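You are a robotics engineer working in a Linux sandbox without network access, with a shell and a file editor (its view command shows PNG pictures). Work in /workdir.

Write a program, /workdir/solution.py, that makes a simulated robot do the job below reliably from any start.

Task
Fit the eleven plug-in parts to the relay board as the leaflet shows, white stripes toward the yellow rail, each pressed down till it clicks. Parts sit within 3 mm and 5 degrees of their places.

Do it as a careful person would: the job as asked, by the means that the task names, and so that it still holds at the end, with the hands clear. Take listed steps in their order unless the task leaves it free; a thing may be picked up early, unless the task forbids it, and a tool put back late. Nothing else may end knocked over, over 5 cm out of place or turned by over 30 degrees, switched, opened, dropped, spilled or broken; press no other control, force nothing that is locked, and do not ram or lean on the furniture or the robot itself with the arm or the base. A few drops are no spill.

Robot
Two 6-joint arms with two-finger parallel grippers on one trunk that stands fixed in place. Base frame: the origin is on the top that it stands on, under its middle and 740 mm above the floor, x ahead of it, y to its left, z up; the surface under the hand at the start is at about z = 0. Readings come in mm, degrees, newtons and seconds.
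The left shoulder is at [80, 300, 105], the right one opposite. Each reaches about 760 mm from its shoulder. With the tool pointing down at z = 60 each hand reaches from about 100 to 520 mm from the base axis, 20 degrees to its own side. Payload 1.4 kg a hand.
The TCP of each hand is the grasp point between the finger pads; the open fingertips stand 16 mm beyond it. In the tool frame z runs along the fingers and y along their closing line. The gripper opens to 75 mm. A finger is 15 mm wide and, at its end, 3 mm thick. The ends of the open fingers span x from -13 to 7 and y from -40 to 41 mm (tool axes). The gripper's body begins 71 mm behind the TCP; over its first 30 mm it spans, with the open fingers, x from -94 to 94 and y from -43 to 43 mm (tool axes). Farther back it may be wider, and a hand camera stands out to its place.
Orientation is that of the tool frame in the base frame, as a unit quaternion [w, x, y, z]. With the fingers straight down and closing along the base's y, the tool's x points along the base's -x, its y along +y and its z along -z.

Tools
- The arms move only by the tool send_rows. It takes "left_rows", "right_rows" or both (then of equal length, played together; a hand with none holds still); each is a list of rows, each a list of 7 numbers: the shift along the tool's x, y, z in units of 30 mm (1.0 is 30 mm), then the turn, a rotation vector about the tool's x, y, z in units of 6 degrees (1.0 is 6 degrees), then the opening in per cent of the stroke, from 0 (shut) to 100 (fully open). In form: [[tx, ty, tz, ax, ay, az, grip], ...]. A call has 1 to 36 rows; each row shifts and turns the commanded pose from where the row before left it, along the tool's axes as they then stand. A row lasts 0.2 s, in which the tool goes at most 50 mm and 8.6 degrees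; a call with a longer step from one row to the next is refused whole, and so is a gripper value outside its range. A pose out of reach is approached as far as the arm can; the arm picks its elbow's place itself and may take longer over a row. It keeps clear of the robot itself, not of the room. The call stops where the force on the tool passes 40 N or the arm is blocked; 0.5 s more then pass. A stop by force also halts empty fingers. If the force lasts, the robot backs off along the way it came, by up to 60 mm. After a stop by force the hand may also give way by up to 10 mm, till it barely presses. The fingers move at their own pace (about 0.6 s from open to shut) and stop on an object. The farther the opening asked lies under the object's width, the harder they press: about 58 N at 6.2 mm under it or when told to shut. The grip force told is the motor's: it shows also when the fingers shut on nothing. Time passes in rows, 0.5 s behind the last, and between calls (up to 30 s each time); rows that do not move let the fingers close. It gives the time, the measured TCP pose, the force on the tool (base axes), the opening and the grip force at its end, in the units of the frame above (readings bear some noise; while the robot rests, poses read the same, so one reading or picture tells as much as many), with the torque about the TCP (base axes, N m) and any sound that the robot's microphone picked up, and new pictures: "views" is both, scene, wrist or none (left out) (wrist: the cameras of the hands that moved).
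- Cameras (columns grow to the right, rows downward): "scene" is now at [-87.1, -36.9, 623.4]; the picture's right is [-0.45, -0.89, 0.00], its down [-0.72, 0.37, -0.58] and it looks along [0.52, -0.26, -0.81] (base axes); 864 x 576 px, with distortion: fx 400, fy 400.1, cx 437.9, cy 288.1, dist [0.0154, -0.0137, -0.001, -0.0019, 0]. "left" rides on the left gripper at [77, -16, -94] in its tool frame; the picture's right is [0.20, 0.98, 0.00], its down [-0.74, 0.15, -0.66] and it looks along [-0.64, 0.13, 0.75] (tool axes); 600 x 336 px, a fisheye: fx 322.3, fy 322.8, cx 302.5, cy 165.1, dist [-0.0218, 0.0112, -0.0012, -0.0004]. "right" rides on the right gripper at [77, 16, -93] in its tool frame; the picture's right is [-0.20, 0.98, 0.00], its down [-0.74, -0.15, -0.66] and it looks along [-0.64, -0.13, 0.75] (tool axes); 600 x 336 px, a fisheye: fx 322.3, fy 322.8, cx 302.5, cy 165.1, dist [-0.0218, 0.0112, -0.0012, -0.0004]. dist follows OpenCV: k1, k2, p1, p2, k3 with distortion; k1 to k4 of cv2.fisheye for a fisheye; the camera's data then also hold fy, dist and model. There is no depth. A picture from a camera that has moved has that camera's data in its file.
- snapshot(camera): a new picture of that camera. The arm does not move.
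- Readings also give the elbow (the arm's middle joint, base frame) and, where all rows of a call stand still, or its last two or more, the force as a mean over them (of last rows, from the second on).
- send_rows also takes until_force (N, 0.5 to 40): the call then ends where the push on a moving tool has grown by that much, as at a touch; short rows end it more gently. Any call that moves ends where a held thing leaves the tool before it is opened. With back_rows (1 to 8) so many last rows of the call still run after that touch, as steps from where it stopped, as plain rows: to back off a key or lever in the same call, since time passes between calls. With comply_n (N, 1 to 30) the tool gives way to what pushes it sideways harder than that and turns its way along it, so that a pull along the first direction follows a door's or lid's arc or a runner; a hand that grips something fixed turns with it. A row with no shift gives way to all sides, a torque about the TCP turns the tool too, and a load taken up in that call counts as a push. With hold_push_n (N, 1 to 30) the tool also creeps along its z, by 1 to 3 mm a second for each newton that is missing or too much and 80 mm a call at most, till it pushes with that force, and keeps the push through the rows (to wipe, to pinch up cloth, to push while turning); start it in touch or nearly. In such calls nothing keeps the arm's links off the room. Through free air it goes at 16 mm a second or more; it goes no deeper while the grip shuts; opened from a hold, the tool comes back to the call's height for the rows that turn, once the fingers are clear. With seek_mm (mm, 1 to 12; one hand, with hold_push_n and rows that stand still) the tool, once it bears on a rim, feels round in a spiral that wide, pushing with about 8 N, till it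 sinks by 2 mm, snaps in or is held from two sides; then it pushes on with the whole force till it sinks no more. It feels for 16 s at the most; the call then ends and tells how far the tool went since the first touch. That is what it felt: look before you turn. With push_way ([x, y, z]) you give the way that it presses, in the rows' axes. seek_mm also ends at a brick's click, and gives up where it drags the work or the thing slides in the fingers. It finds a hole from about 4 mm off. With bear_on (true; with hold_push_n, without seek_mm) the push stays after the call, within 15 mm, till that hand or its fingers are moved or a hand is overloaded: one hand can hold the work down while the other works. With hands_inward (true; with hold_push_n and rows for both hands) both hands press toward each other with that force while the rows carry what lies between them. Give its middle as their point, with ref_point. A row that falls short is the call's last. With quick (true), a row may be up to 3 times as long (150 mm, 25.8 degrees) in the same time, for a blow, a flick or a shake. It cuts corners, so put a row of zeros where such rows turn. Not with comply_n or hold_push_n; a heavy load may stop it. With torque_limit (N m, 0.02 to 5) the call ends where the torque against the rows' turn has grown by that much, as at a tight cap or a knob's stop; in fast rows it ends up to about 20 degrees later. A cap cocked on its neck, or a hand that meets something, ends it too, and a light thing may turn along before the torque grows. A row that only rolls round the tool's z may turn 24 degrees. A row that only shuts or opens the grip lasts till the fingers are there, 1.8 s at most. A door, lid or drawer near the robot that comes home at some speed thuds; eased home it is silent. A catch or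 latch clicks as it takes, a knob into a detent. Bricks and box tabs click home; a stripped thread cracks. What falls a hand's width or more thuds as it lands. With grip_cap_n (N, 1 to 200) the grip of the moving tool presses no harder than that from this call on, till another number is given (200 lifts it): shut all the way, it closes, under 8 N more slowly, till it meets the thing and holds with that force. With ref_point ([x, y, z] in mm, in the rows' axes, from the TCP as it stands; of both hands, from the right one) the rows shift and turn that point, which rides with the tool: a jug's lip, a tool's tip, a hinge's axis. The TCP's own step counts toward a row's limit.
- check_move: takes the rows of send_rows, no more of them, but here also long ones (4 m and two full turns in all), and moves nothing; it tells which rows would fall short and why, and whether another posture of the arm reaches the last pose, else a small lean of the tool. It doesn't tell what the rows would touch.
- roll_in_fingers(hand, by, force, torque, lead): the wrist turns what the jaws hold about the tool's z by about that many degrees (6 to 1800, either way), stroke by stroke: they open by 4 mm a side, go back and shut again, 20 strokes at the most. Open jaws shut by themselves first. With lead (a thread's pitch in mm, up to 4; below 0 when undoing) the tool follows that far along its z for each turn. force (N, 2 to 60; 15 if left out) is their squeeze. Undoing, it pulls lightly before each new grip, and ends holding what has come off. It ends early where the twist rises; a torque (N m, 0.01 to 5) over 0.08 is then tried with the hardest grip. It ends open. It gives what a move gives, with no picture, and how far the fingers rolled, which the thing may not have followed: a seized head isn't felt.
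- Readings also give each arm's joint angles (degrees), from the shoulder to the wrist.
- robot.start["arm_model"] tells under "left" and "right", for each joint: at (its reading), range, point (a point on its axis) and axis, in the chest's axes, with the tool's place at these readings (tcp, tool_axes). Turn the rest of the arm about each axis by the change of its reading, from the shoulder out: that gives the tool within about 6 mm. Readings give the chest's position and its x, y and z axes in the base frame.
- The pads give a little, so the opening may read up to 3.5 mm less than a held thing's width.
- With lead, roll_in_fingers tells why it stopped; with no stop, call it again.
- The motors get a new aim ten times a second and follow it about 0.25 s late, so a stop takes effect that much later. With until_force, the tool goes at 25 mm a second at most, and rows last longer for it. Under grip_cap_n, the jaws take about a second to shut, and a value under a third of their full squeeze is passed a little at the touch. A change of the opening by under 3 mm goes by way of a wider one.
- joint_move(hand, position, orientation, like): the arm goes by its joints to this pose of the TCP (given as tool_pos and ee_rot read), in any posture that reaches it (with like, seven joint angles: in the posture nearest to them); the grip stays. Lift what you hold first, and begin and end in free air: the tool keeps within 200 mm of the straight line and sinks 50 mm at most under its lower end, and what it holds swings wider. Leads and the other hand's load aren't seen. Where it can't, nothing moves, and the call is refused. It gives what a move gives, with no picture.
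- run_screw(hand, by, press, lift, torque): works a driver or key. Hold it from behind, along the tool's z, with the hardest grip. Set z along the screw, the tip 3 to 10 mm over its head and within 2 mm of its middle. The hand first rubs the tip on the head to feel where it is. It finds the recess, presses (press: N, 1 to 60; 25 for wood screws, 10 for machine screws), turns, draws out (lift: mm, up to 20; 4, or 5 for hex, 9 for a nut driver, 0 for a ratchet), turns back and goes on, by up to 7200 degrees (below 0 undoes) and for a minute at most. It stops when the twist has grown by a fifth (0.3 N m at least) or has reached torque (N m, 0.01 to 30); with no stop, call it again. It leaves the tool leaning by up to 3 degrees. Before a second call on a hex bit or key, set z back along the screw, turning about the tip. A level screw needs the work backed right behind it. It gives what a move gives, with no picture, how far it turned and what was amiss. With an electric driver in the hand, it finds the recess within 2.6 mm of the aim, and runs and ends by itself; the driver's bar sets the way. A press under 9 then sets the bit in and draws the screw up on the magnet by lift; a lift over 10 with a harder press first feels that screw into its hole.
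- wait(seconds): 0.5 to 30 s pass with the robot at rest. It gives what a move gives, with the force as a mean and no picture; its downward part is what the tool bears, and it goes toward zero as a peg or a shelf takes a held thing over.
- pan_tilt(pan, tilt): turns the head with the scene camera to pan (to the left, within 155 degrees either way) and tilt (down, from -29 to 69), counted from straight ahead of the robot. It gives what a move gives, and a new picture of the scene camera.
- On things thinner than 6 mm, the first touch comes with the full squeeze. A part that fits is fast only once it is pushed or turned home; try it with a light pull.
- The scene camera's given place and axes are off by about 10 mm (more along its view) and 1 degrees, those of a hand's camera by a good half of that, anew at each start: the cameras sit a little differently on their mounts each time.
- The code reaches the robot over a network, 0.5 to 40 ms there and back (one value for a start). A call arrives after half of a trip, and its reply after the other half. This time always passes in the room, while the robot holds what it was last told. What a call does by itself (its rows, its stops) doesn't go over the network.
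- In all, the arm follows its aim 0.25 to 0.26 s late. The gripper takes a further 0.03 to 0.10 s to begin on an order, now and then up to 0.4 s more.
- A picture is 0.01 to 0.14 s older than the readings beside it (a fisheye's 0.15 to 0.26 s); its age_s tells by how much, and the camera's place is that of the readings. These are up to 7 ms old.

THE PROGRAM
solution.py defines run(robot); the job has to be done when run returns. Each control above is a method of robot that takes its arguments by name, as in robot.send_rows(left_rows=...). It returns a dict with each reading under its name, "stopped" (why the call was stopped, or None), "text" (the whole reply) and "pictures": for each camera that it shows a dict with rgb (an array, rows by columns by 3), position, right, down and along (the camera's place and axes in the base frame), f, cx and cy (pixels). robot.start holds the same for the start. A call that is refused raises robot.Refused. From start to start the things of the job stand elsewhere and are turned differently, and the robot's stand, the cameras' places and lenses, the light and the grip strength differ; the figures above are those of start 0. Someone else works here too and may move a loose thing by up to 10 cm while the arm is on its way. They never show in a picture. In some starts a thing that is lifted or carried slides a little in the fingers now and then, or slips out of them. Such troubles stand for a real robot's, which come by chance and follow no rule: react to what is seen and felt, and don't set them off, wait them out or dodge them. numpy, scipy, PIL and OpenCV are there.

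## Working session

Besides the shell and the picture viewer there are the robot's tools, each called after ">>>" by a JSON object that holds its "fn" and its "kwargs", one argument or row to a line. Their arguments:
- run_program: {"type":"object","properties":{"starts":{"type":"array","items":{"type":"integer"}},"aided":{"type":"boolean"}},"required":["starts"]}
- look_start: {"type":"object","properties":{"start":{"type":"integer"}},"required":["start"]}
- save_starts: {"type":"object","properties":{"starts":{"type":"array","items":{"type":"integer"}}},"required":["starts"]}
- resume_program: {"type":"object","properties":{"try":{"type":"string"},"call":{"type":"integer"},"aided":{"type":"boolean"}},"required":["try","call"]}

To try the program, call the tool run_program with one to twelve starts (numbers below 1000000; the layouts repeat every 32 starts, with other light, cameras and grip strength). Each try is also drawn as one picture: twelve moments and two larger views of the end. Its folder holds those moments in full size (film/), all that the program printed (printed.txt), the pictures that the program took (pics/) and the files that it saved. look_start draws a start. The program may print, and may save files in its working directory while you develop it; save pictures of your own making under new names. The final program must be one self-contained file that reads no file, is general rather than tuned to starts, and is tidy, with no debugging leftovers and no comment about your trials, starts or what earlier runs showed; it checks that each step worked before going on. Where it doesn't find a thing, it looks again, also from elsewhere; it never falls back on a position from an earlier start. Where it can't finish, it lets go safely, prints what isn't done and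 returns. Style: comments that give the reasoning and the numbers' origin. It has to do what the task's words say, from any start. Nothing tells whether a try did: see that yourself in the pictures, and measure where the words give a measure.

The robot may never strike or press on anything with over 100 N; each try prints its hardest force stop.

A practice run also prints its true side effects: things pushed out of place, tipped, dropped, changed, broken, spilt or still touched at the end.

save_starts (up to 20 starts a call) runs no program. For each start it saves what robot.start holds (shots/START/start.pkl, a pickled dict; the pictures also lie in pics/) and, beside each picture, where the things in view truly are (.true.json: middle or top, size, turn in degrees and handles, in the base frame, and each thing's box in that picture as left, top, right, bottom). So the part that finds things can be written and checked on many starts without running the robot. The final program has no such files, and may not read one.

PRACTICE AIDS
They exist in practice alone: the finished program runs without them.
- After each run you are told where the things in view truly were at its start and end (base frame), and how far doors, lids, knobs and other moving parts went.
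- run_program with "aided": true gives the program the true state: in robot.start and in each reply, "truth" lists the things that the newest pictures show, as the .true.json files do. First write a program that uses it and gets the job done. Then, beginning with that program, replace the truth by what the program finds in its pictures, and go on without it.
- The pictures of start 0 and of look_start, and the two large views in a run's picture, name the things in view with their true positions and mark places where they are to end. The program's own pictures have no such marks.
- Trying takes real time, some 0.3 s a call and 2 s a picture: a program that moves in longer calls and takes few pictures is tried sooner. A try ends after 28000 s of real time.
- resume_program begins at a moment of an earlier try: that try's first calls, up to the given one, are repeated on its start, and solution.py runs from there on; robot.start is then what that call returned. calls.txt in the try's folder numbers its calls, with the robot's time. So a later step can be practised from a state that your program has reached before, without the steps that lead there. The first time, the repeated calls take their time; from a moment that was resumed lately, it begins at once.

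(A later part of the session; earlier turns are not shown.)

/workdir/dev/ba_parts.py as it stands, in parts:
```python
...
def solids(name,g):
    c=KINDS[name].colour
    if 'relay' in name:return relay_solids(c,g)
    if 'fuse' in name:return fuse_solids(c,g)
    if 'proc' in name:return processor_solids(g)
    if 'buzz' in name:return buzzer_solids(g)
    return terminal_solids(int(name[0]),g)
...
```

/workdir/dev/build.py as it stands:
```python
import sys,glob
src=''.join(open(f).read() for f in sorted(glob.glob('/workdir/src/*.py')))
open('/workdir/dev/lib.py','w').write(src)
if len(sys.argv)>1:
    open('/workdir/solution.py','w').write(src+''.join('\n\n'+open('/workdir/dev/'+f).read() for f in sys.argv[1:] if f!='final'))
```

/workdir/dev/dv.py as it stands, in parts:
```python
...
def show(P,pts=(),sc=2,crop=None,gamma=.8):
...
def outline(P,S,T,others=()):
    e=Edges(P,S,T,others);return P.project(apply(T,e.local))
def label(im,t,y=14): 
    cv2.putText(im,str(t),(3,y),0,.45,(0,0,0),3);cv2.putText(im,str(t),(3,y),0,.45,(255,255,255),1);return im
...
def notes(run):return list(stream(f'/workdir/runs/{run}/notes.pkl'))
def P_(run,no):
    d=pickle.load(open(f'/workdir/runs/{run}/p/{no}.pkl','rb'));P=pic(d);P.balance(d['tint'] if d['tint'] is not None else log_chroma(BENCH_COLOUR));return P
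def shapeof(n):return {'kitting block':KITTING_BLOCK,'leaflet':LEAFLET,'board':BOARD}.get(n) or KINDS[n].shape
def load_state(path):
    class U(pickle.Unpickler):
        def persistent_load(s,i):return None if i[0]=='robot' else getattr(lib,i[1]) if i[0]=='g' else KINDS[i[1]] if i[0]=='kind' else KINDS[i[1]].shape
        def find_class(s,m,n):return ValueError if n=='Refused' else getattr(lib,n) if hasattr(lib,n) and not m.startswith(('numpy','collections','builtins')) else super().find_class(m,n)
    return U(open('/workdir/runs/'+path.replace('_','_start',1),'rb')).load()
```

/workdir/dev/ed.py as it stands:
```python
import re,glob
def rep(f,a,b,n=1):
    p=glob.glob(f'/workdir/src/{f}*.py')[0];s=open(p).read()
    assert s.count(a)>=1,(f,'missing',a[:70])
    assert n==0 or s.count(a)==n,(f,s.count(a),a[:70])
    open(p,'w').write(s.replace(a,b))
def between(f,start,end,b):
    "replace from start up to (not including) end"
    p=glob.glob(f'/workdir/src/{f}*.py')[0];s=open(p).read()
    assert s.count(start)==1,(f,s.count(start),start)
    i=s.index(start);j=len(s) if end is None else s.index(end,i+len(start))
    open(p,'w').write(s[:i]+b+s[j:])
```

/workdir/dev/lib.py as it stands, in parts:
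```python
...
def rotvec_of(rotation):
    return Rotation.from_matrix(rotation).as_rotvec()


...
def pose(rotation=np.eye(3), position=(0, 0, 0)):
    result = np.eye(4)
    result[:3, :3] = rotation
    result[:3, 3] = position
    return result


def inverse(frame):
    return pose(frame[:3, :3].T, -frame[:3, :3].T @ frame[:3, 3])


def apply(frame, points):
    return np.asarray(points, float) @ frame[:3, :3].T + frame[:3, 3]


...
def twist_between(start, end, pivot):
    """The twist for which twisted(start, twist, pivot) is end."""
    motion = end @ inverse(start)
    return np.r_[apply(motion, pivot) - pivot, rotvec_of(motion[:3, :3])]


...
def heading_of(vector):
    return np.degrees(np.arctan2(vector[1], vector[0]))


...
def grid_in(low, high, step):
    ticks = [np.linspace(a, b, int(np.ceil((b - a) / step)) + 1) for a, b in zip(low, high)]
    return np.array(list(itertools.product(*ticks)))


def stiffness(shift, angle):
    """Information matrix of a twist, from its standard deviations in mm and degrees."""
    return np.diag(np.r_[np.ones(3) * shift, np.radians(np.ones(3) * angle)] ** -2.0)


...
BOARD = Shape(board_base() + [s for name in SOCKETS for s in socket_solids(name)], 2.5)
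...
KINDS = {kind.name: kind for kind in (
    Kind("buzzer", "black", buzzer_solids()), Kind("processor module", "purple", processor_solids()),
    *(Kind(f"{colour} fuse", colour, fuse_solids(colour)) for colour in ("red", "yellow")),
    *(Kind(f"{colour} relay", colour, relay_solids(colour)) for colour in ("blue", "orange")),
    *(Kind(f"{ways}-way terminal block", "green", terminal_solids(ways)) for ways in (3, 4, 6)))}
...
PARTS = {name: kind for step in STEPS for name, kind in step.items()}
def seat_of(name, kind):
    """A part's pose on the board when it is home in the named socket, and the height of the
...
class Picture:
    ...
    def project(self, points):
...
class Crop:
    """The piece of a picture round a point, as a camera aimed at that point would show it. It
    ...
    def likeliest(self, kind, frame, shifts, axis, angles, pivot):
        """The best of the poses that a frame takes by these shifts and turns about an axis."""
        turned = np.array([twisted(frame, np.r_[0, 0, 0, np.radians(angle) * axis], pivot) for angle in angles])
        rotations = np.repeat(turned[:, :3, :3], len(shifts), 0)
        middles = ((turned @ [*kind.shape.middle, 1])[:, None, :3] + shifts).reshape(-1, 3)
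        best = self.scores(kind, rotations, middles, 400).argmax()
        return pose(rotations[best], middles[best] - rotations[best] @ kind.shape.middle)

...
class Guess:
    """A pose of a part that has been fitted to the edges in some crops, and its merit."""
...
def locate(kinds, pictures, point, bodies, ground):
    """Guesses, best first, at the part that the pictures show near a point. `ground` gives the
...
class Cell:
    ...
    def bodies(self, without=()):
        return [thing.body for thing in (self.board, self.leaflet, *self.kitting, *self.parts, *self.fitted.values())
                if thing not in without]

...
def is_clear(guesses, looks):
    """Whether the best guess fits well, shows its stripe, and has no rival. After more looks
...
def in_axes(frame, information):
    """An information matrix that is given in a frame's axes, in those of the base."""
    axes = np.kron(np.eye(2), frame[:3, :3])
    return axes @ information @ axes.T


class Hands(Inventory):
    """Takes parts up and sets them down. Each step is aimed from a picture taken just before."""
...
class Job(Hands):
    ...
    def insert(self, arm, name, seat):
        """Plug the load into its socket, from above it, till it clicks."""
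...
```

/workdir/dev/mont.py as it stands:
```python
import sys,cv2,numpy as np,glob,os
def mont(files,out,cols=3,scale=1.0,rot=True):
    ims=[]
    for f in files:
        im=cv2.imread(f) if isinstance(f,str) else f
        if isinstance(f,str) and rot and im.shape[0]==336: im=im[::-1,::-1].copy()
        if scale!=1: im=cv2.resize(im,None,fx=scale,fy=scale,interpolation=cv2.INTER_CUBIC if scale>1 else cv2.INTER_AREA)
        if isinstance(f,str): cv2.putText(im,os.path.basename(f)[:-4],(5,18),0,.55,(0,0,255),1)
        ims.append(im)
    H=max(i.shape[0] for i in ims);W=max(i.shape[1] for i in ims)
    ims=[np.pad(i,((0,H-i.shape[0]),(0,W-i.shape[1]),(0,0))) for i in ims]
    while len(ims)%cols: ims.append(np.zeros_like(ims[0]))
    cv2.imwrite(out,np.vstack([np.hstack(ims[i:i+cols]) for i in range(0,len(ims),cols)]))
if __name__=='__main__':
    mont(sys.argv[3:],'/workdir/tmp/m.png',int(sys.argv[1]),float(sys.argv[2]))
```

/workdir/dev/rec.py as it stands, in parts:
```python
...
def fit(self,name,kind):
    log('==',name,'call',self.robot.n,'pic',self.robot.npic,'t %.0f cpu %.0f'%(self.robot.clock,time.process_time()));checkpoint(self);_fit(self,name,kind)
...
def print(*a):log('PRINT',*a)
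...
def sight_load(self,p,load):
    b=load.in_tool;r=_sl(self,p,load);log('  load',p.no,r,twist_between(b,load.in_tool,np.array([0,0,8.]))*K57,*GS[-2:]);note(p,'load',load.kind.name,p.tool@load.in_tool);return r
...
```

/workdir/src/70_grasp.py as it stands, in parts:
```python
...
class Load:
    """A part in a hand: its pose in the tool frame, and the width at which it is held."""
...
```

```bash
cd /workdir; cat src/52_locate.py; cat dev/see.py
```

```text
# ------------------------------------------------------------------- a part's full pose

class Crop:
    """The piece of a picture round a point, as a camera aimed at that point would show it. It
    scores poses of a part by how well each pixel that the part would cover suits its material."""

    HALF, PITCH = 80, 0.6      # pixels, and mm a pixel at the point's distance

    def __init__(self, picture, point, colour, bodies=()):
        self.picture, self.eye = picture, picture.eye
        self.distance = np.linalg.norm(point - self.eye)
        self.axes, self.focal = axes_along(unit(point - self.eye)), self.distance / self.PITCH
        steps = np.arange(-self.HALF, self.HALF + 1.0)
        self.rays = unit(np.stack(np.meshgrid(steps, steps, self.focal), -1)[:, :, 0]) @ self.axes.T
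        pixels = picture.project(self.eye + self.rays)
        rgb = picture.sample(picture.rgb, pixels)
        # Nothing can be told where a known body is in front, or behind in the part's own colour.
        few = self.rays[::2, ::2]
        bodies = [*picture.fingers, *bodies]
        depth, body, material, _ = (a.reshape(*few.shape[:2], -1) for a in cast(bodies, self.eye, few.reshape(-1, 3)))
        alike = np.isin(material, [MATERIAL[name] for name in LOOKS_LIKE.get(colour, (colour,))])
        hidden = (depth < self.distance - 15) | ((body >= 0) & (body < len(picture.fingers)) & (depth < self.distance + 15))

        def widened(mask, by=5):
            return cv2.dilate(cv2.resize(mask.astype(np.float32), rgb.shape[:2]), np.ones((by, by)))

        on_block = widened(material == MATERIAL["pink"], 25)
        own, bench, pink = loose_likeness(rgb, colour, on_block), likeness(rgb, "bench"), likeness(rgb, "pink")
        white = likeness(rgb, "white") * (1 - own)
        alike, shown = widened(alike), picture.shows(pixels, 1)
        doubtful = np.maximum(widened(hidden) * (1 - own * (1 - alike)), 0)
        self.own = own * (1 - alike) * shown
        ground = np.maximum(bench, 0.7 * pink * on_block) * (1 - own)
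        other = np.clip(1 - own - ground - white, 0, 1)
        maps = np.zeros((len(MATERIAL), *own.shape), np.float32)
        maps[MATERIAL[colour]] = self.own + 0.15 * own * alike - ground - 0.9 * white - 0.4 * other
        maps[MATERIAL["white"]] = 2.5 * white - 1.5 * own - ground - 0.2 * other
        maps[MATERIAL["metal"]] = 0.8 * (white + other) - 0.5 * own - 0.6 * ground
        maps[MATERIAL["pins"]] = 0.5 * (white + other) + 0.4 * own - 0.2 * ground
        maps[MATERIAL["hole"]] = 2.5 * ramp(-rgb[..., 1], -60, -40) * (1 - 0.6 * own) - 0.3 * own - ground - white
        maps *= shown * (1 - doubtful)
        maps[:, [0, -1]] = maps[:, :, [0, -1]] = -0.5
        self.maps, self.white = maps, white * (1 - doubtful) * shown
        self.telling = shown * (1 - doubtful) * (1 - 0.85 * alike)

    def seeds(self):
        """Rays to the thickest patches of the part's colour, the most central first."""
        thick = cv2.GaussianBlur(self.own, (0, 0), 8 / self.PITCH)
        rows, columns = np.nonzero((thick == cv2.dilate(thick, np.ones((21, 21)))) & (thick > 0.12))
        order = np.argsort(np.hypot(rows - self.HALF, columns - self.HALF))
        return self.rays[rows[order], columns[order]]

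    def scores(self, kind, rotations, middles, count):
        """Scores of many poses, from `count` points of the nearest aspect; mm2 that suit."""
        points, materials, areas = kind.aspects
        offsets = middles - self.eye
        aspect = (np.einsum("nji,nj->ni", rotations, offsets) @ SIGHT_LINES.T).argmax(1)
        to_camera = (np.swapaxes(rotations, 1, 2) @ self.axes).astype(np.float32)
        local = points[aspect, :count] @ to_camera + (offsets @ self.axes).astype(np.float32)[:, None]
        pixels = (local[..., :2] * (self.focal / local[..., 2:]) + (self.HALF + 0.5)).astype(np.int32)
        np.clip(pixels, 0, 2 * self.HALF, out=pixels)
        values = self.maps[materials[aspect, :count], pixels[..., 1], pixels[..., 0]]
        return values.mean(1) * areas[aspect] * self.distance ** 2 / (offsets ** 2).sum(1)

    def likeliest(self, kind, frame, shifts, axis, angles, pivot):
        """The best of the poses that a frame takes by these shifts and turns about an axis."""
        turned = np.array([twisted(frame, np.r_[0, 0, 0, np.radians(angle) * axis], pivot) for angle in angles])
        rotations = np.repeat(turned[:, :3, :3], len(shifts), 0)
        middles = ((turned @ [*kind.shape.middle, 1])[:, None, :3] + shifts).reshape(-1, 3)
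        best = self.scores(kind, rotations, middles, 400).argmax()
        return pose(rotations[best], middles[best] - rotations[best] @ kind.shape.middle)

    def score(self, kind, frame):
        """The exact score of one pose, the best that it could be, and the stripe's area seen."""
        _, body, material, _ = cast([(kind.shape, frame)], self.eye, self.rays.reshape(-1, 3))
        covered = np.flatnonzero(body == 0)
        values = self.maps.reshape(len(MATERIAL), -1)[material[covered], covered]
        on_stripe = covered[material[covered] == MATERIAL["white"]]
        sums = values.sum(), self.telling.ravel()[covered].sum(), self.white.ravel()[on_stripe].sum()
        return np.array(sums) * self.PITCH ** 2


# What else in the models has a part's colour.
LOOKS_LIKE = {"black": ("black", "finger", "hole"), "green": ("green", "pcb", "header"),
              "yellow": ("yellow", "rail")}


def first_guesses(kind, crop, ray, ground):
    """All attitudes in steps of 15 degrees, each resting where the ray meets the part's middle.
    The ray may miss that by 6 mm, so the flat ones, which are likeliest, are also tried beside it."""
    spins = np.array([about_z(angle) for angle in range(0, 360, 15)])
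    aimed = np.array([axes_along(line).T for line in SIGHT_LINES[::2]])
    askew = (axes_along(ray) @ spins[:, None] @ aimed).reshape(-1, 3, 3)
    flat = (spins[:, None] @ kind.lying).reshape(-1, 3, 3)
    beside = unit(crop.distance * ray + grid_in((-6, -6, 0), (6, 6, 0), 3) @ axes_along(ray).T)
    rotations = np.vstack([askew, np.repeat(flat, len(beside), 0)])
    rays = np.vstack([np.tile(ray, (len(askew), 1)), np.tile(beside, (len(flat), 1))])
    heights = -(rotations[:, 2] @ (kind.shape.hull - kind.shape.middle).T).min(1)
    level = ground(crop.eye + ray * (12 - crop.eye[2]) / min(ray[2], -0.1))
    reach = (heights + level - crop.eye[2]) / np.minimum(rays[:, 2], -0.1)
    return rotations, crop.eye + rays * reach[:, None]


def twins(crop, rotations, middles):
    """A box looks much the same in its 24 attitudes: these of each pose, and shifted a little."""
    attitudes = (rotations[:, None] @ BOX_TURNS).reshape(-1, 3, 3)
    shifts = grid_in((-6, -6, 0), (6, 6, 0), 3) @ crop.axes.T
    return np.repeat(attitudes, len(shifts), 0), (np.repeat(middles, 24, 0)[:, None] + shifts).reshape(-1, 3)


def climb(rate, rotations, middles, stages, rng):
    """Keep the best poses and let each try random small changes. A stage is (poses kept, tries
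    of each, points scored, spread in mm, spread in degrees)."""
    for keep, tries, count, shift, angle in stages:
        best = np.argsort(-rate(rotations, middles, count))
        if keep < 100:
            best = distinct(rotations, middles, best, keep)
        rotations, middles = rotations[best[:keep]], middles[best[:keep]]
        for _ in range(3):
            changes = rng.normal(size=(len(middles), tries, 6)) * rng.uniform(0.2, 1.3, (len(middles), tries, 1))
            changes[:, 0] = 0
            changes[:, 1::3, 3:] = 0
            changes[:, 2::3, 3:5] = 0
            turns = Rotation.from_rotvec(np.radians(angle) * changes[..., 3:].reshape(-1, 3)).as_matrix()
            tried = (turns @ np.repeat(rotations, tries, 0), (middles[:, None] + shift * changes[..., :3]).reshape(-1, 3))
            best = rate(*tried, count).reshape(-1, tries).argmax(1) + tries * np.arange(len(middles))
            rotations, middles = tried[0][best], tried[1][best]
    rates = rate(rotations, middles, 400)
    best = distinct(rotations, middles, np.argsort(-rates), len(rates))
    return rotations[best], middles[best], rates[best]


def distinct(rotations, middles, order, most):
    """The first poses in this order that differ from all before them by 20 degrees or 6 mm."""
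    kept = []
    while len(order) and len(kept) < most:
        kept.append(order[0])
        cosines = ((rotations[order] * rotations[kept[-1]]).sum((1, 2)) - 1) / 2
        order = order[(cosines < 0.94) | (np.linalg.norm(middles[order] - middles[kept[-1]], axis=1) > 6)]
    return np.array(kept)


def laid_flat(kind, frame, ground):
    """The nearest pose in which the part lies flat, if the given one is close to it."""
    up = frame[2, :3]
    lying = max(kind.lying, key=lambda rotation: rotation[2] @ up)
    axes = turn_between(frame[:3, :3] @ lying[2], UP) @ frame[:3, :3]
    middle = apply(frame, kind.shape.middle)
    flat = pose(axes, middle - axes @ kind.shape.middle)
    corners = apply(flat, kind.shape.hull)
    feet = corners[corners[:, 2] < corners[:, 2].min() + 1]
    drop = ground(feet).min() - corners[:, 2].min()
    return shifted(flat, drop * UP) if lying[2] @ up > np.cos(np.radians(12)) and abs(drop) < 8 else None


class Guess:
    """A pose of a part that has been fitted to the edges in some crops, and its merit."""

    def __init__(self, kind, frame, resting, crops, bodies, prior=None):
        self.kind, self.resting, self.start = kind, resting, frame
        if prior is None:
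            prior = stiffness([4, 4, 1], [0.7, 0.7, 8]) if resting else stiffness(4, 6)
        self.fit = Fit([crop.picture for crop in crops], kind.shape, frame, prior, (5, 4, 3, 2, 2), bodies)
        self.pose, self.middle = self.fit.pose, apply(self.fit.pose, kind.shape.middle)
        area, most, self.stripe = sum(crop.score(kind, self.pose) for crop in crops)
        self.filled = min(area / max(most, 100), 1)
        self.merit = (area + most * 0.3 * self.fit.share) / len(crops) * (1.02 if resting else 1)


def locate(kinds, pictures, point, bodies, ground):
    """Guesses, best first, at the part that the pictures show near a point. `ground` gives the
    height of what it may rest on; `bodies` are the known things around it."""
    crops = [Crop(picture, point, kinds[0].colour, bodies) for picture in pictures]
    lead = max(crops, key=lambda crop: crop.own.sum())
    rng, found = np.random.default_rng(0), []
    for kind in kinds:
        def rate(rotations, middles, count, kind=kind):
            corners = (kind.shape.hull - kind.shape.middle) @ np.swapaxes(rotations, 1, 2) + middles[:, None]
            hovering = np.abs((corners[..., 2] - ground(corners)).min(1))
            suits = sum(crop.scores(kind, rotations, middles, count) for crop in crops) / len(crops)
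            return suits - 6 * np.clip(hovering - 1.5, 0, 15)

        for ray in lead.seeds()[:1]:
            fine = [(14, 18, 400, 1.0, 3), (10, 18, 400, 0.5, 2)]
            first = climb(rate, *first_guesses(kind, lead, ray, ground),
                          [(500, 5, 64, 2.5, 5), (60, 10, 160, 1.5, 5), fine[0]], rng)
            starts = map(np.concatenate, zip(first, twins(lead, first[0][:2], first[1][:2])))
            found += [(merit, kind, pose(rotation, middle - rotation @ kind.shape.middle))
                      for rotation, middle, merit in zip(*climb(rate, *starts, [(40, 10, 160, 1.5, 4), *fine], rng))]
    found.sort(key=lambda entry: -entry[0])
    guesses = []
    for merit, kind, frame in found[:6]:
        if merit > max(0.85 * found[0][0], 30):
            flat = laid_flat(kind, frame, ground)
            guesses.append(Guess(kind, frame, False, crops, bodies))
            if flat is not None:
                guesses.append(Guess(kind, flat, True, crops, bodies))
    return sorted(guesses, key=lambda guess: -guess.merit)
# see.py run:no[,no..] ... -> tmp/m.png : pictures with the known things' outlines (as of the time of the picture) and noted fits
import sys;sys.path.insert(0,'/workdir/dev')
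from dv import *
ims=[];sc=float(os.environ.get('SC',0.85))
for a in sys.argv[1:]:
    run,nos=a.split(':');run=run.replace('_','_start')
    N=notes(run) if os.path.exists(f'runs/{run}/notes.pkl') else []
    for no in nos.split(','):
      for no in (range(int(no.split('-')[0]),int(no.split('-')[-1])+1)):
        P=P_(run,no);things=[(shapeof(n),T) for n,T in P.things]+[(BOARD,P.board)]*(P.board is not None)
        pts=np.vstack([outline(P,S,T)[::2] for S,T in things]+[np.zeros((0,2))]);extra=[np.zeros((0,2))]
        for n,p,tool,what,kn,T in N:
            if n==no:P.pose=p;extra.append(outline(P,BOARD if what=='board' else KINDS[kn].shape,T))
        s=sc*(1 if P.fisheye else 600/864)
        im=show(P,[pts,np.vstack(extra)] if not os.environ.get('RAW') else [],s)[:int(336*sc*1.0) if P.fisheye else None]
        im=cv2.resize(im,(int(600*sc),int(336*sc)));ims.append(label(im,f'{run} {no} {P.camera} {P.by[-2 if P.by[-1] in ("snap","overlook") else -1]} c{P.call}'))
n=int(os.environ.get('N',3))
while len(ims)%n:ims.append(ims[0]*0)
cv2.imwrite('tmp/m.png',np.vstack([np.hstack(ims[i:i+n]) for i in range(0,len(ims),n)]))
```

```bash
cd /workdir; export OMP_NUM_THREADS=1 OPENBLAS_NUM_THREADS=1; SC=0.9 python3 dev/see.py 021_0:21,22,24 021_26:33,35,36,37,38,41,42,43,44; grep -B6 "inspect 38 black" runs/021_start26/log.txt | cut -c1-250
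```

```text
look round 6 blu(272,191) ora(126,108) ora(333,98) red(188,-134) blu(683,-516) gre(476,-352) gre(391,-25) yel(705,-298) pur(614,-261) gre(212,-240) 2 1
calibrated right 7 pic 13 [ 1.  6.  2.  5. 14.  2.  4.] [  2.4 -14.   -2.9   0.1   0.    0. ] [ 0.6 -1.   0.3 -2.5  1.5 -1.5]
look round 16 blu(271,193) ora(131,110) ora(332,97) red(187,-136) blu(684,-518) gre(476,-354) gre(391,-26) yel(706,-300) pur(614,-263) gre(211,-242) 2 1
== BZ1 call 34 pic 17 t 81 cpu 9
look round 20 blu(272,193) ora(131,111) ora(332,98) red(186,-135) blu(684,-518) gre(476,-355) gre(390,-26) yel(706,-299) pur(613,-263) gre(210,-241) 2 1
calibrated left 5 pic 26 [1. 1. 1. 1. 1.] [  8.9 -14.5  -3.    0.5  -0.4  -1. ] [ 0.6 -0.5  0.4 -1.  -1.1 -2.5]
inspect 38 black [ 196.8 -275.2   12. ] -> buzzer [ 185.  -268.4   15.5] yaw 63 tilt 1 | true plug-in b [180.0, -266.0, 16.0] -117.0 0
```

View /workdir/tmp/m.png

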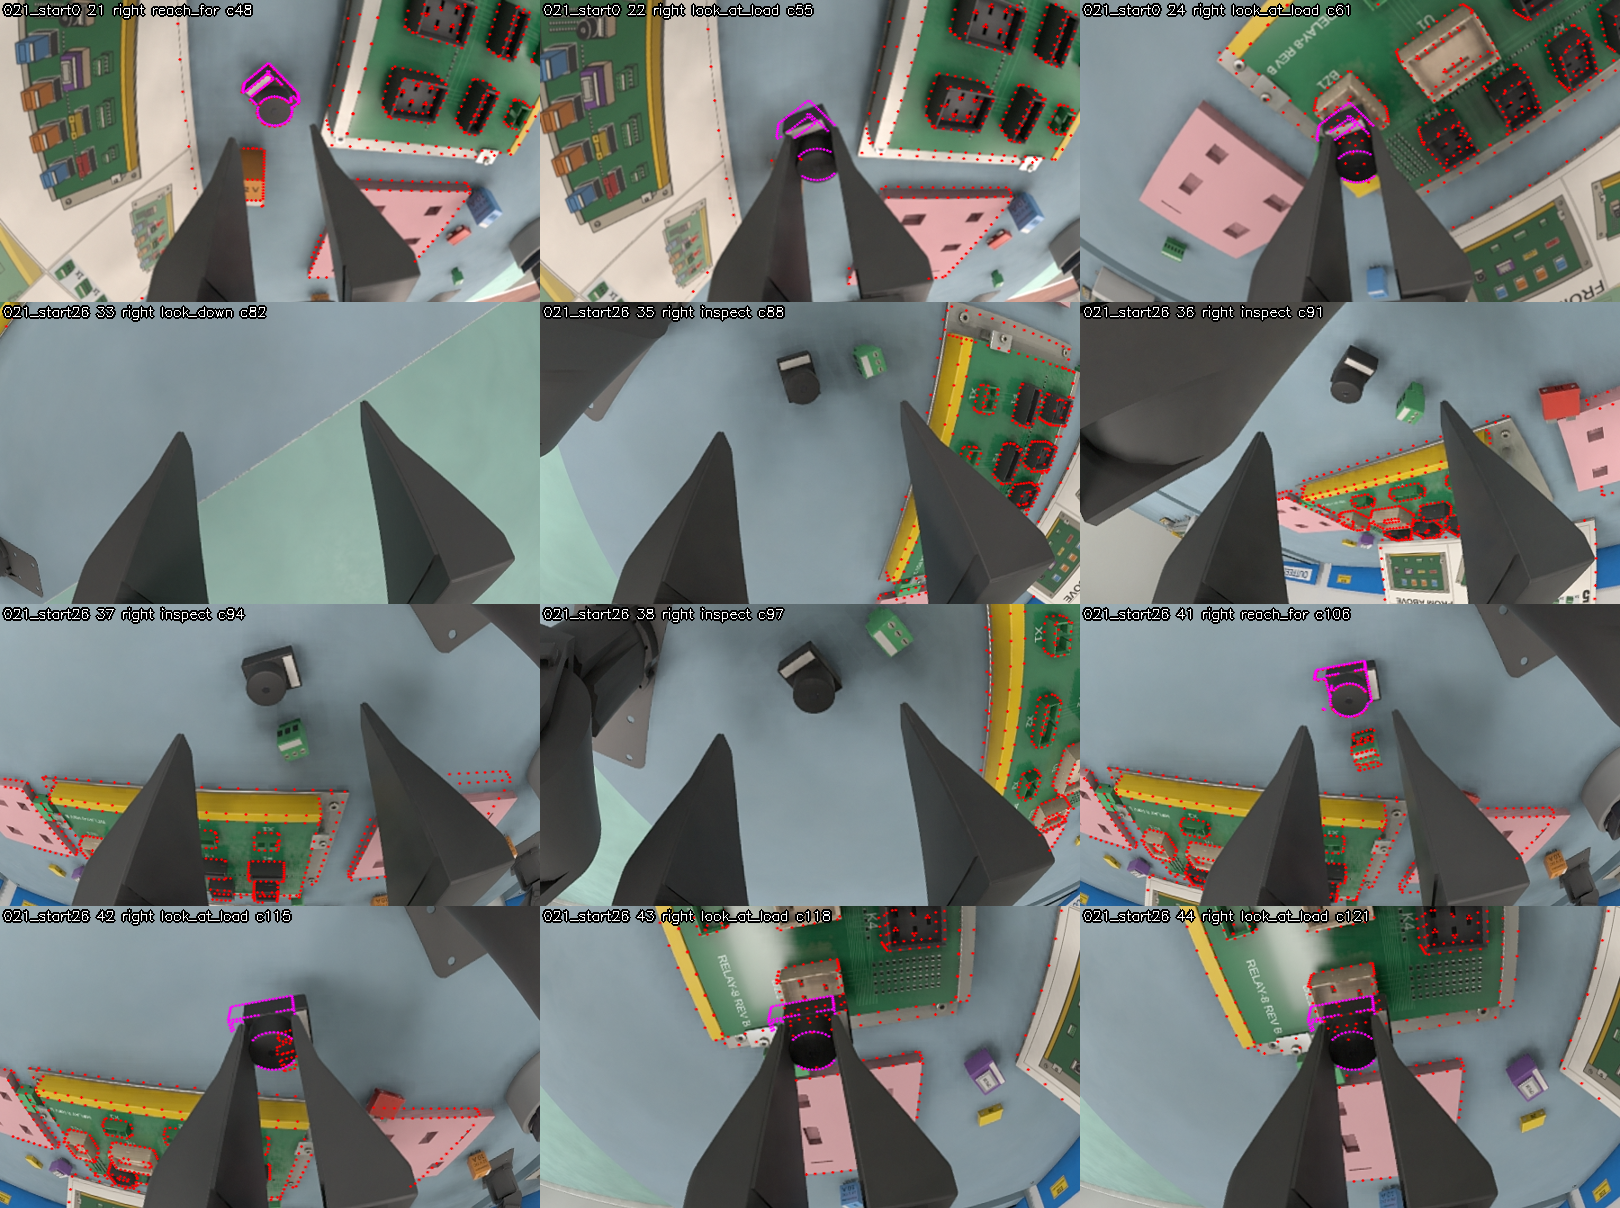

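```bash
cd /workdir; export OMP_NUM_THREADS=1 OPENBLAS_NUM_THREADS=1; cat > tmp/e1.py <<'E'
import sys;sys.path.insert(0,'/workdir/dev')
from ed import *
between('78','        slides = grid_in((-10, 0, -8)','        # The farther it would','''        slides = grid_in((-10, 0, -8), (10, 0, 12), 2) @ tool[:3, :3].T
        start, spin = expected, 1
        if kind.name == "buzzer":
            # Held by its round can, it can also spin about that.
            start, spin = crop.likeliest(kind, expected, slides[np.linalg.norm(slides, axis=1) < 3], expected[:3, 2],
                                         range(-60, 61, 5), apply(expected, kind.shape.solids[2][1].mean(0))), 3
        slid = crop.likeliest(kind, start, slides, tool[:3, 1], range(-40, 41, 5), pivot)
        kept, moved = (Guess(kind, frame, False, [crop], bodies, in_axes(tool, stiffness([s, 0.5, s], [spin, 2 * s, spin])))
                       for frame, s in ((expected, 1.0), (slid, 3)))
''')
E
python3 tmp/e1.py; python3 dev/build.py rec.py; cat > tmp/c5.py <<'E'
import sys;sys.path.insert(0,'/workdir/dev')
from dv import *
K57=np.array([1,1,1,57.3,57.3,57.3])
k=KINDS['buzzer']
Ps=[P_('021_start26',n) for n in (35,36,37,38)]
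c=load_state('021_26/state34.pkl')[0]
for a in ((0,1),(0,1,2),(1,2,3)):
    g=locate([k],[Ps[i] for i in a],np.array([184.,-280,12]),c.bodies(),c.ground)
    print(a,[(int(heading_of(q.pose[:,0])),round(q.filled,2),round(q.fit.share,2),int(q.merit),int(q.stripe)) for q in g[:4]],is_clear(g,len(a)))
ims=[]
for run in sorted(glob.glob('runs/021_start*')+glob.glob('runs/016_start*')):
    run=run[5:]
    N=[n for n in notes(run) if n[3]=='load' and n[4]=='buzzer']
    st=sorted(glob.glob(f'runs/{run}/state*.pkl'),key=lambda s:int(s.split('state')[1][:-4]))[0]
    for no,p,tool,what,kn,T in N[:3]:
        P=P_(run,no);P.pose=p;P.tool=tool;P.fingers=[(P.finger_shape,tool)]
        h=Hands.__new__(Hands);h.bodies=lambda:[(shapeof(n),T) for n,T in P.things]+[(BOARD,P.board)]
        L=Load(k,inverse(tool)@T,19.5);b=L.in_tool;r=h.sight_load(P,L)
        print(run,no,r,twist_between(b,L.in_tool,np.array([0,0,8.]))*K57)
        if run=='021_start0':ims.append(show(P,[outline(P,k.shape,tool@L.in_tool)],3,(P.project(apply(T,k.shape.middle)),70)))
cv2.imwrite('tmp/m.png',np.hstack(ims))
E
python3 tmp/c5.py
```

```text
(0, 1) [(-116, np.float32(0.86), np.float64(0.56), 750, 116), (-116, np.float32(0.83), np.float64(0.52), 738, 108)] True
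(0, 1, 2) [(-116, np.float32(0.85), np.float64(0.51), 760, 167), (-116, np.float32(0.85), np.float64(0.52), 749, 169)] True
(1, 2, 3) [(-117, np.float32(0.91), np.float64(0.65), 870, 159), (-116, np.float32(0.91), np.float64(0.65), 855, 160)] TrueTraceback (most recent call last):
  File "/workdir/tmp/c5.py", line 13, in <module>
    N=[n for n in notes(run) if n[3]=='load' and n[4]=='buzzer']
                  ~~~~~^^^^^
  File "/workdir/dev/dv.py", line 65, in notes
    def notes(run):return list(stream(f'/workdir/runs/{run}/notes.pkl'))
                          ~~~~^^^^^^^^^^^^^^^^^^^^^^^^^^^^^^^^^^^^^^^^^^
  File "/workdir/dev/dv.py", line 60, in stream
    f=open(path,'rb')
FileNotFoundError: [Errno 2] No such file or directory: '/workdir/runs/016_start0/notes.pkl'
```

```bash
cd /workdir; export OMP_NUM_THREADS=1 OPENBLAS_NUM_THREADS=1; sed -i "s/+glob.glob('runs\/016_start\*')//" tmp/c5.py; python3 tmp/c5.py 2>&1 | tail -20
```

```text
(0, 1, 2) [(-116, np.float32(0.85), np.float64(0.51), 760, 167), (-116, np.float32(0.85), np.float64(0.52), 749, 169)] True
(1, 2, 3) [(-117, np.float32(0.91), np.float64(0.65), 870, 159), (-116, np.float32(0.91), np.float64(0.65), 855, 160)] True
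021_start0 22 True [-2.29  0.64  0.25 -3.82  0.99 13.92]
021_start0 23 True [-1.65  1.7   1.46 -0.34 -0.99 17.79]
021_start0 24 True [-1.48  0.73  0.96 -4.75  1.21 12.67]
021_start18 21 True [-0.07 -0.01  0.17 -0.11 -0.23 -0.06]
021_start18 22 True [-0.04 -0.06  0.03 -0.11  0.23  0.4 ]
021_start18 25 True [-0.12 -0.02  0.11  0.16  0.18  0.03]
021_start21 26 True [ 0.34  0.17 -0.43 -0.81 -0.06 -0.19]
021_start21 31 True [ 0.06  0.11 -0.15  0.69  0.27  0.19]
021_start21 32 True [-0.02 -0.06 -0.06 -0.26  0.29  0.34]
021_start26 42 True [-0.06  0.05  0.06  0.21  0.04  0.03]
021_start26 43 True [ 0.07  0.01 -0.05 -0.32 -0.14  0.09]
021_start26 44 True [ 0.02 -0.05 -0.03 -0.06 -0.01 -0.  ]
021_start29 28 True [ 0.05  0.06 -0.04  0.27 -0.15 -0.11]
021_start29 29 True [-0.01 -0.01  0.02 -0.05  0.01 -0.  ]
021_start29 30 True [ 0.    0.01 -0.01  0.04  0.01 -0.05]
021_start30 26 True [ 0.09  0.   -0.08 -0.33 -0.19 -0.35]
021_start30 27 True [ 0.17 -0.05 -0.23 -0.95 -0.05 -0.73]
021_start30 28 True [ 0.03 -0.07 -0.05 -0.66  0.01 -0.4 ]
```

```bash
cd /workdir; export OMP_NUM_THREADS=1 OPENBLAS_NUM_THREADS=1; python3 - <<'E'
import sys;sys.path.insert(0,'/workdir/dev')
from ed import *
rep('78','[spin, 2 * s, spin]','[1, 2 * s, spin]')
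E
python3 dev/build.py rec.py; python3 tmp/c5.py 2>&1 | grep start0; grep -h "seated.*False" runs/021*/log.txt; grep -A12 Traceback runs/021*/log.txt | grep -v "^--" | grep Error | sort | uniq -c; sed -n '/== X2/,$p' runs/021_start21/log.txt | tail -42 | cut -c1-170
```

```text
021_start0 22 True [-2.4   1.5   0.43 -0.16  0.3  17.66]
021_start0 23 True [-1.65  1.71  1.46 -0.27 -0.98 17.83]
021_start0 24 True [-1.77  1.7   1.56 -0.19 -0.58 17.61]
  seated 74 yellow fuse False 0.51/0.22/411 0.51/0.22/411
  seated 191 3-way terminal block False -0.19/0.19/-15 0.14/0.43/30
  seated 252 4-way terminal block False 0.60/0.27/208 0.67/0.16/242
  seated 272 6-way terminal block False 1.00/0.79/372 -1.30/0.36/-99
  seated 222 6-way terminal block False 0.38/0.18/112 1.00/0.47/317
  seated 175 6-way terminal block False 1.00/0.84/375 -1.51/0.37/-119
  load 269 True [-9.   0.2 -1.1  0.2 12.  -0.1] -0.02/0.19/2 0.54/0.22/58
  push 1222 6-way terminal block True 3:4.6! o3:4.0 end [ 0.   0.1  4.  -0.1  0.1  0.1] F [-3.6  0.   0.6] z [-0.1  0.1 -1. ]
  seated 270 6-way terminal block True 1.00/0.41/317 -0.37/0.19/-32
  seated 272 buzzer True 0.62/0.57/222 0.18/0.07/55
  seated 272 processor module True 0.85/0.79/595 0.46/0.40/314
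  seated 272 red fuse True 0.89/0.71/434 0.89/0.71/434
  seated 272 blue relay True 0.87/0.91/547 0.46/0.77/333
  seated 272 orange relay True 0.99/0.91/616 0.50/0.75/355
  seated 272 orange relay True 1.00/0.86/906 0.53/0.61/510
  seated 272 blue relay True 0.93/0.97/472 0.22/0.61/155
  seated 272 3-way terminal block True 1.00/0.69/89 -0.99/0.34/-46
  seated 272 4-way terminal block True 1.00/0.81/106 -0.95/0.32/-45
  seated 272 6-way terminal block False 1.00/0.79/372 -1.30/0.36/-99
inspect 274 green [ 380.8 -197.2   36.1] -> None
== F2 call 1239 pic 274 t 2880 cpu 803
inspect 277 yellow [ 486.2 -142.4   36. ] -> None
inspect 278 yellow [ 788.3 -335.2   12. ] -> None
look round 281 yel(788,-328) yel(449,-109) 2 0
inspect 287 yellow [ 449.5 -109.8   36. ] -> None
inspect 288 yellow [ 788.3 -328.5   12. ] -> None
inspect 296 yellow [ 484.5 -148.5   36. ] -> None
inspect 310 yellow [ 477.8 -154.5   36. ] -> None
inspect 314 yellow [ 794.1 -331.2   12. ] -> None
inspect 318 yellow [ 487.6 -141.5   36. ] -> None
inspect 320 yellow [ 794.1 -328.8   12. ] -> None
inspect 322 yellow [ 793.9 -323.4   12. ] -> None
inspect 326 yellow [ 793.6 -334.3   12. ] -> None
inspect 330 yellow [ 793.4 -329.5   12. ] -> None
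PRINT no yellow fuse is to be found
== F2 call 1409 pic 330 t 3264 cpu 868
look round 333 yel(788,-329) 2 0
inspect 334 yellow [ 788.2 -329.2   12. ] -> None
inspect 341 yellow [ 483.5 -148.4   36. ] -> None
inspect 350 yellow [ 484.9 -148.6   36. ] -> None
inspect 363 yellow [ 440.1 -120.6   36. ] -> None
inspect 366 yellow [ 794.1 -330.6   12. ] -> None
inspect 371 yellow [ 487.9 -141.6   36. ] -> None
inspect 373 yellow [ 794.5 -328.2   12. ] -> None
inspect 379 yellow [ 794.  -329.8   12. ] -> None
PRINT no yellow fuse is to be found
PRINT not fitted: F2 (yellow fuse)
== end cpu 933
```

View /workdir/tmp/m.png

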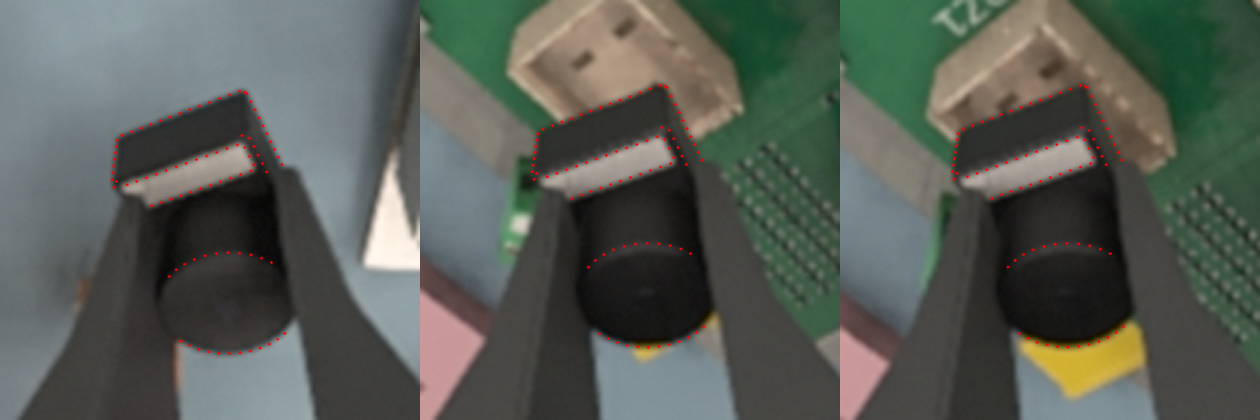

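```bash
cd /workdir; export OMP_NUM_THREADS=1 OPENBLAS_NUM_THREADS=1; grep -H "seated.*False" runs/021*/log.txt | cut -c1-100; cat > tmp/c6.py <<'E'
import sys;sys.path.insert(0,'/workdir/dev')
from dv import *
K57=np.array([1,1,1,57.3,57.3,57.3])
ims=[]
for run,nos,kn in [a.split(':') for a in sys.argv[1:]]:
    run=run.replace('_','_start');Ps=[P_(run,int(n)) for n in nos.split(',')];k=KINDS[kn.replace('_',' ')]
    P=Ps[-1];B=P.board;name=[n for n in PARTS if PARTS[n]==k.name][0];T=B@seat_of(name,k)[0]
    bodies=[(shapeof(n),t) for n,t in P.things if n!=k.name]+[(BOARD,B)]
    m=apply(T,k.shape.middle);crops=[Crop(p,m,k.colour,bodies) for p in Ps]
    g=Guess(k,T,False,crops,bodies,stiffness(1.5,.7));d=inverse(T)@g.pose
    print(run,nos,g.filled,g.fit.share,apply(d,k.shape.middle)-k.shape.middle,np.degrees(rotvec_of(d[:3,:3])),[ (t['centre'],t['yaw'],t['tilt']) for t in P.truth if kn.split('_')[-1] in t['name'] and np.linalg.norm(m-t['centre'])<30])
    for p in Ps:ims.append(label(show(p,[outline(p,k.shape,T),outline(p,k.shape,g.pose)],3,(p.project(m),55)),run+' '+nos))
while len(ims)%4:ims.append(ims[0]*0)
cv2.imwrite('tmp/m.png',np.vstack([np.hstack(ims[i:i+4]) for i in range(0,len(ims),4)]))
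E
python3 tmp/c6.py 021_21:271,272:6-way_terminal_block 021_30:174,175:6-way_terminal_block 021_18:191:3-way_terminal_block 021_18:252:4-way_terminal_block 021_26:222:6-way_terminal_block 021_0:74:yellow_fuse
```

```text
runs/021_start0/log.txt:  seated 74 yellow fuse False 0.51/0.22/411 0.51/0.22/411
runs/021_start18/log.txt:  seated 191 3-way terminal block False -0.19/0.19/-15 0.14/0.43/30
runs/021_start18/log.txt:  seated 252 4-way terminal block False 0.60/0.27/208 0.67/0.16/242
runs/021_start21/log.txt:  seated 272 6-way terminal block False 1.00/0.79/372 -1.30/0.36/-99
runs/021_start26/log.txt:  seated 222 6-way terminal block False 0.38/0.18/112 1.00/0.47/317
runs/021_start29/log.txt:  seated 175 6-way terminal block False 1.00/0.84/375 -1.51/0.37/-119
021_start21 271,272 1 0.7828049359598495 [ 0.26 -0.23  3.  ] [-0.12  0.01  0.08] [([392.0, -211.0, 39.0], -45.0, 0)]Traceback (most recent call last):
  File "/workdir/tmp/c6.py", line 6, in <module>
    run=run.replace('_','_start');Ps=[P_(run,int(n)) for n in nos.split(',')];k=KINDS[kn.replace('_',' ')]
                                      ~~^^^^^^^^^^^^
  File "/workdir/dev/dv.py", line 67, in P_
    d=pickle.load(open(f'/workdir/runs/{run}/p/{no}.pkl','rb'));P=pic(d);P.balance(d['tint'] if d['tint'] is not None else log_chroma(BENCH_COLOUR));return P
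                  ~~~~^^^^^^^^^^^^^^^^^^^^^^^^^^^^^^^^^^^^^^^^
FileNotFoundError: [Errno 2] No such file or directory: '/workdir/runs/021_start30/p/174.pkl'
```

```bash
cd /workdir; export OMP_NUM_THREADS=1 OPENBLAS_NUM_THREADS=1; python3 tmp/c6.py 021_21:271,272:6-way_terminal_block 021_29:174,175:6-way_terminal_block 021_18:191:3-way_terminal_block 021_18:252:4-way_terminal_block 021_26:222:6-way_terminal_block 021_0:74:yellow_fuse; grep -h "push.*terminal" runs/021*/log.txt runs/016*/log.txt | cut -c1-200
```

```text
021_start21 271,272 1 0.7828049359598495 [ 0.26 -0.23  3.  ] [-0.12  0.01  0.08] [([392.0, -211.0, 39.0], -45.0, 0)]
021_start29 174,175 1 0.8331513093289835 [0.31 0.05 3.73] [-0.01 -0.04 -0.17] [([392.0, -211.0, 39.0], -45.0, 0)]
021_start18 191 -0.17845304 0.1929656203785492 [-0.18 -0.74 -0.28] [ 0.02 -0.12  0.11] [([349.0, -168.0, 39.0], -45.0, 0)]
021_start18 252 0.5978222 0.26860215770406426 [ 0.48 -0.98 -1.56] [ 0.07  0.03 -0.03] [([437.0, -256.0, 39.0], -45.0, 0)]
021_start26 222 0.3813447 0.1789866707664473 [ 0.33 -1.72 -0.09] [ 0.04 -0.12  0.12] [([321.0, -211.0, 39.0], -45.0, 0)]
021_start0 74 0.5068828 0.21886439548808823 [ 0.73 -0.25  1.96] [-0.03 -0.01  0.01] [([329.0, -272.0, 40.0], 90.0, 1)]
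  push 1005 3-way terminal block True 3:9.6 o3:3.7 7:1.9! end [ 0.2 -0.9  1.9 -0.1 -0.2 -0.3] F [2.1 1.  8.7] z [ 0.4  0.4 -0.9]
  push 1336 4-way terminal block True 3:2.7 o3:1.9! end [-1.2 -1.3  1.7 -0.4  0.8 -0.5] F [ 2.2 -1.   1.8] z [ 0.6  0.6 -0.5]
  push 1469 6-way terminal block False 3:8.7 o3:8.0 7:7.4 12:7.0 o3:8.3 7:7.7 12:7.2 o3:8.2 7:7.5 12:7.0 end [-2.5  2.   7.   1.1 -0.1 -0.1] F [ 1.3 -0.4 16.8] z [-0.  0. -1.]
  push 1482 6-way terminal block True 3:4.4 o3:3.3 7:1.4! end [ 1.6 -1.7  1.4 -0.3 -0.1 -0.2] F [0.9 1.4 7.5] z [-0.  0. -1.]
  push 691 3-way terminal block True 3:4.4 o3:4.2 7:2.8! end [-0.4  0.7  2.8  0.  -0.1  0.2] F [ 2.6  2.  10. ] z [ 0.  0. -1.]
  push 1071 4-way terminal block True 3:3.2! o3:3.0 end [-0.2  0.   3.   0.1  0.3 -0.2] F [-0.3 -0.1  3.3] z [ 0.1  0.1 -1. ]
  push 1222 6-way terminal block True 3:4.6! o3:4.0 end [ 0.   0.1  4.  -0.1  0.1  0.1] F [-3.6  0.   0.6] z [-0.1  0.1 -1. ]
  push 653 3-way terminal block True 3:3.4 o3:3.1 7:1.8! end [ 1.  -0.8  1.9 -0.9 -0.   0.3] F [ 0.6 -0.8  8. ] z [-0.  0. -1.]
  push 929 4-way terminal block True 3:2.8 o3:2.9 7:1.5! end [-0.5  0.7  1.5 -0.3  0.3  0. ] F [1.8 0.4 9.2] z [ 0. -0. -1.]
  push 1166 6-way terminal block True 3:4.4 o3:4.3 7:1.9! end [-1.2 -2.2  1.7 -0.7  0.7 -0.2] F [2.  0.3 4.9] z [ 0.6  0.5 -0.6]
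  push 623 3-way terminal block True 3:9.2 o3:3.1 7:1.7! end [ 0.6 -0.1  1.6 -0.1  0.1  0.2] F [1.  0.6 9.9] z [ 0.  0. -1.]
  push 658 6-way terminal block True 3:11.0 o3:10.8 7:10.4 12:10.1 o3:4.7 7:3.5! end [-1.1 -0.5  3.5 -0.2  0.2 -0.2] F [2.1 1.2 9. ] z [ 0.  0. -1.]
  push 685 4-way terminal block True 3:3.2! o3:2.8 end [-0.6  0.1  2.8  0.3  0.3  0.1] F [-4.6 -0.4  0.6] z [ 0.2  0.2 -0.9]
  push 512 3-way terminal block True 3:3.6 o3:1.0 7:-1.1! end [-2.   2.1 -1.   0.6  1.1 -0.1] F [-0.9  1.5  6.2] z [-0. -0. -1.]
  push 545 6-way terminal block True 3:2.7! o3:2.7 end [ 0.6  0.1  2.8 -0.3 -0.1  0.3] F [-0.4 -2.4  0.9] z [ 0.3 -0.3 -0.9]
  push 595 4-way terminal block True 3:3.2 o3:3.1 7:1.2! end [ 0.8 -1.2  1.2 -0.3  0.4  0.1] F [0.8 1.8 7.9] z [-0.  0. -1.]
  push 390 3-way terminal block True 3:3.3 o3:2.9 7:1.6! end [ 1.3 -0.5  1.6 -0.1  0.  -0.4] F [1.3 0.3 7. ] z [-0.  0. -1.]
  push 425 6-way terminal block True 3:10.7 o3:5.2 7:3.2! end [ 0.7  0.2  3.2  0.1 -0.3 -0.2] F [2.7 0.9 9.6] z [-0.1  0.  -1. ]
  push 455 4-way terminal block False 3:9.4 o3:9.0 7:8.0 12:7.4 o3:8.7 7:7.5 12:6.8 o3:9.1 7:8.1 12:7.2 end [ 1.5  3.3  7.4  1.3 -0.1 -1.1] F [-2.8 -1.6 16.3] z [ 0.   0.8 -0.6]
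  push 474 4-way terminal block False 3:9.5 o3:9.5 7:8.2 12:7.8 o3:9.1 7:7.8 12:7.3 o3:9.4 7:8.0 12:7.2 end [ 0.6  4.8  7.4  1.6  0.3 -1.5] F [-0.7 -2.9 17.3] z [ 0.   0.8 -0.6]
  push 484 4-way terminal block True 3:4.6 o3:4.0 7:1.8! end [ 0.7 -1.8  1.8 -0.4 -0.5  0.4] F [-0.7  1.3  6.3] z [ 0.   0.8 -0.6]
  push 453 3-way terminal block True 3:8.7 o3:8.5 7:7.8 12:7.5 o3:5.5 7:0.8! end [ 0.2 -0.7  0.8 -0.2 -0.3 -0.2] F [ 2.  -0.4  9. ] z [ 0.  0. -1.]
  push 610 6-way terminal block False 3:10.0 o3:10.1 7:9.2 12:8.9 o3:9.6 7:9.2 12:8.4 o3:9.6 7:9.0 12:8.6 end [-2.   0.9  8.6  1.3 -0.2 -0.6] F [ 2.4  0.7 17.3] z [-0.  0. -1.]
  push 622 6-way terminal block True 3:3.5 o3:3.6 7:1.9! end [ 0.7 -1.3  2.  -0.4  0.   0.3] F [1.6 0.4 9.2] z [ 0.  0. -1.]
  push 669 4-way terminal block True 3:5.3 o3:5.1 7:3.4! end [ 1.3 -0.1  3.4 -0.6 -0.3  0.3] F [ 3.7 -0.9  9.6] z [-0.  0. -1.]
  push 475 3-way terminal block True 3:5.8 o3:4.3 7:2.3! end [-2.5  0.9  2.3  0.2  0.3  0.2] F [2.2 0.6 8.1] z [ 0.5  0.5 -0.7]
  push 586 6-way terminal block True 3:10.3 o3:3.3! end [ 0.4 -0.7  3.3 -0.2  0.1 -0.1] F [1.2 0.5 2.5] z [-0.1 -0.1 -1. ]
  push 643 4-way terminal block True 3:3.2 o3:2.6 7:0.0! end [-1.5  2.3  0.   0.6  0.3  0.1] F [0.  0.  8.7] z [ 0.1 -0.1 -1. ]
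  push 467 3-way terminal block True 3:4.4 o3:3.4 7:2.0! end [-0.7  1.2  2.   0.4  0.4 -0.1] F [-0.6 -0.4  7. ] z [ 0. -0. -1.]
  push 515 6-way terminal block False 3:10.4 o3:10.2 7:9.5 12:9.1 o3:10.3 7:9.8 12:9.5 o3:9.9 7:9.5 12:9.2 end [-1.6 -3.9  9.2 -1.1  0.2  0.4] F [ 0.   3.  21.7] z [ 0. -0. -1.]
  push 525 6-way terminal block True 3:4.2 o3:3.2! end [-0.3  1.   3.2  0.1  0.3 -0.2] F [-0.7 -2.1  1.4] z [-0. -0. -1.]
  push 578 4-way terminal block True 3:8.1 o3:8.1 7:7.4 12:7.1 o3:5.4 7:0.7! end [-0.6  2.3  0.7  0.6 -0.  -0.2] F [1.6 2.2 7.7] z [ 0. -0. -1.]
```

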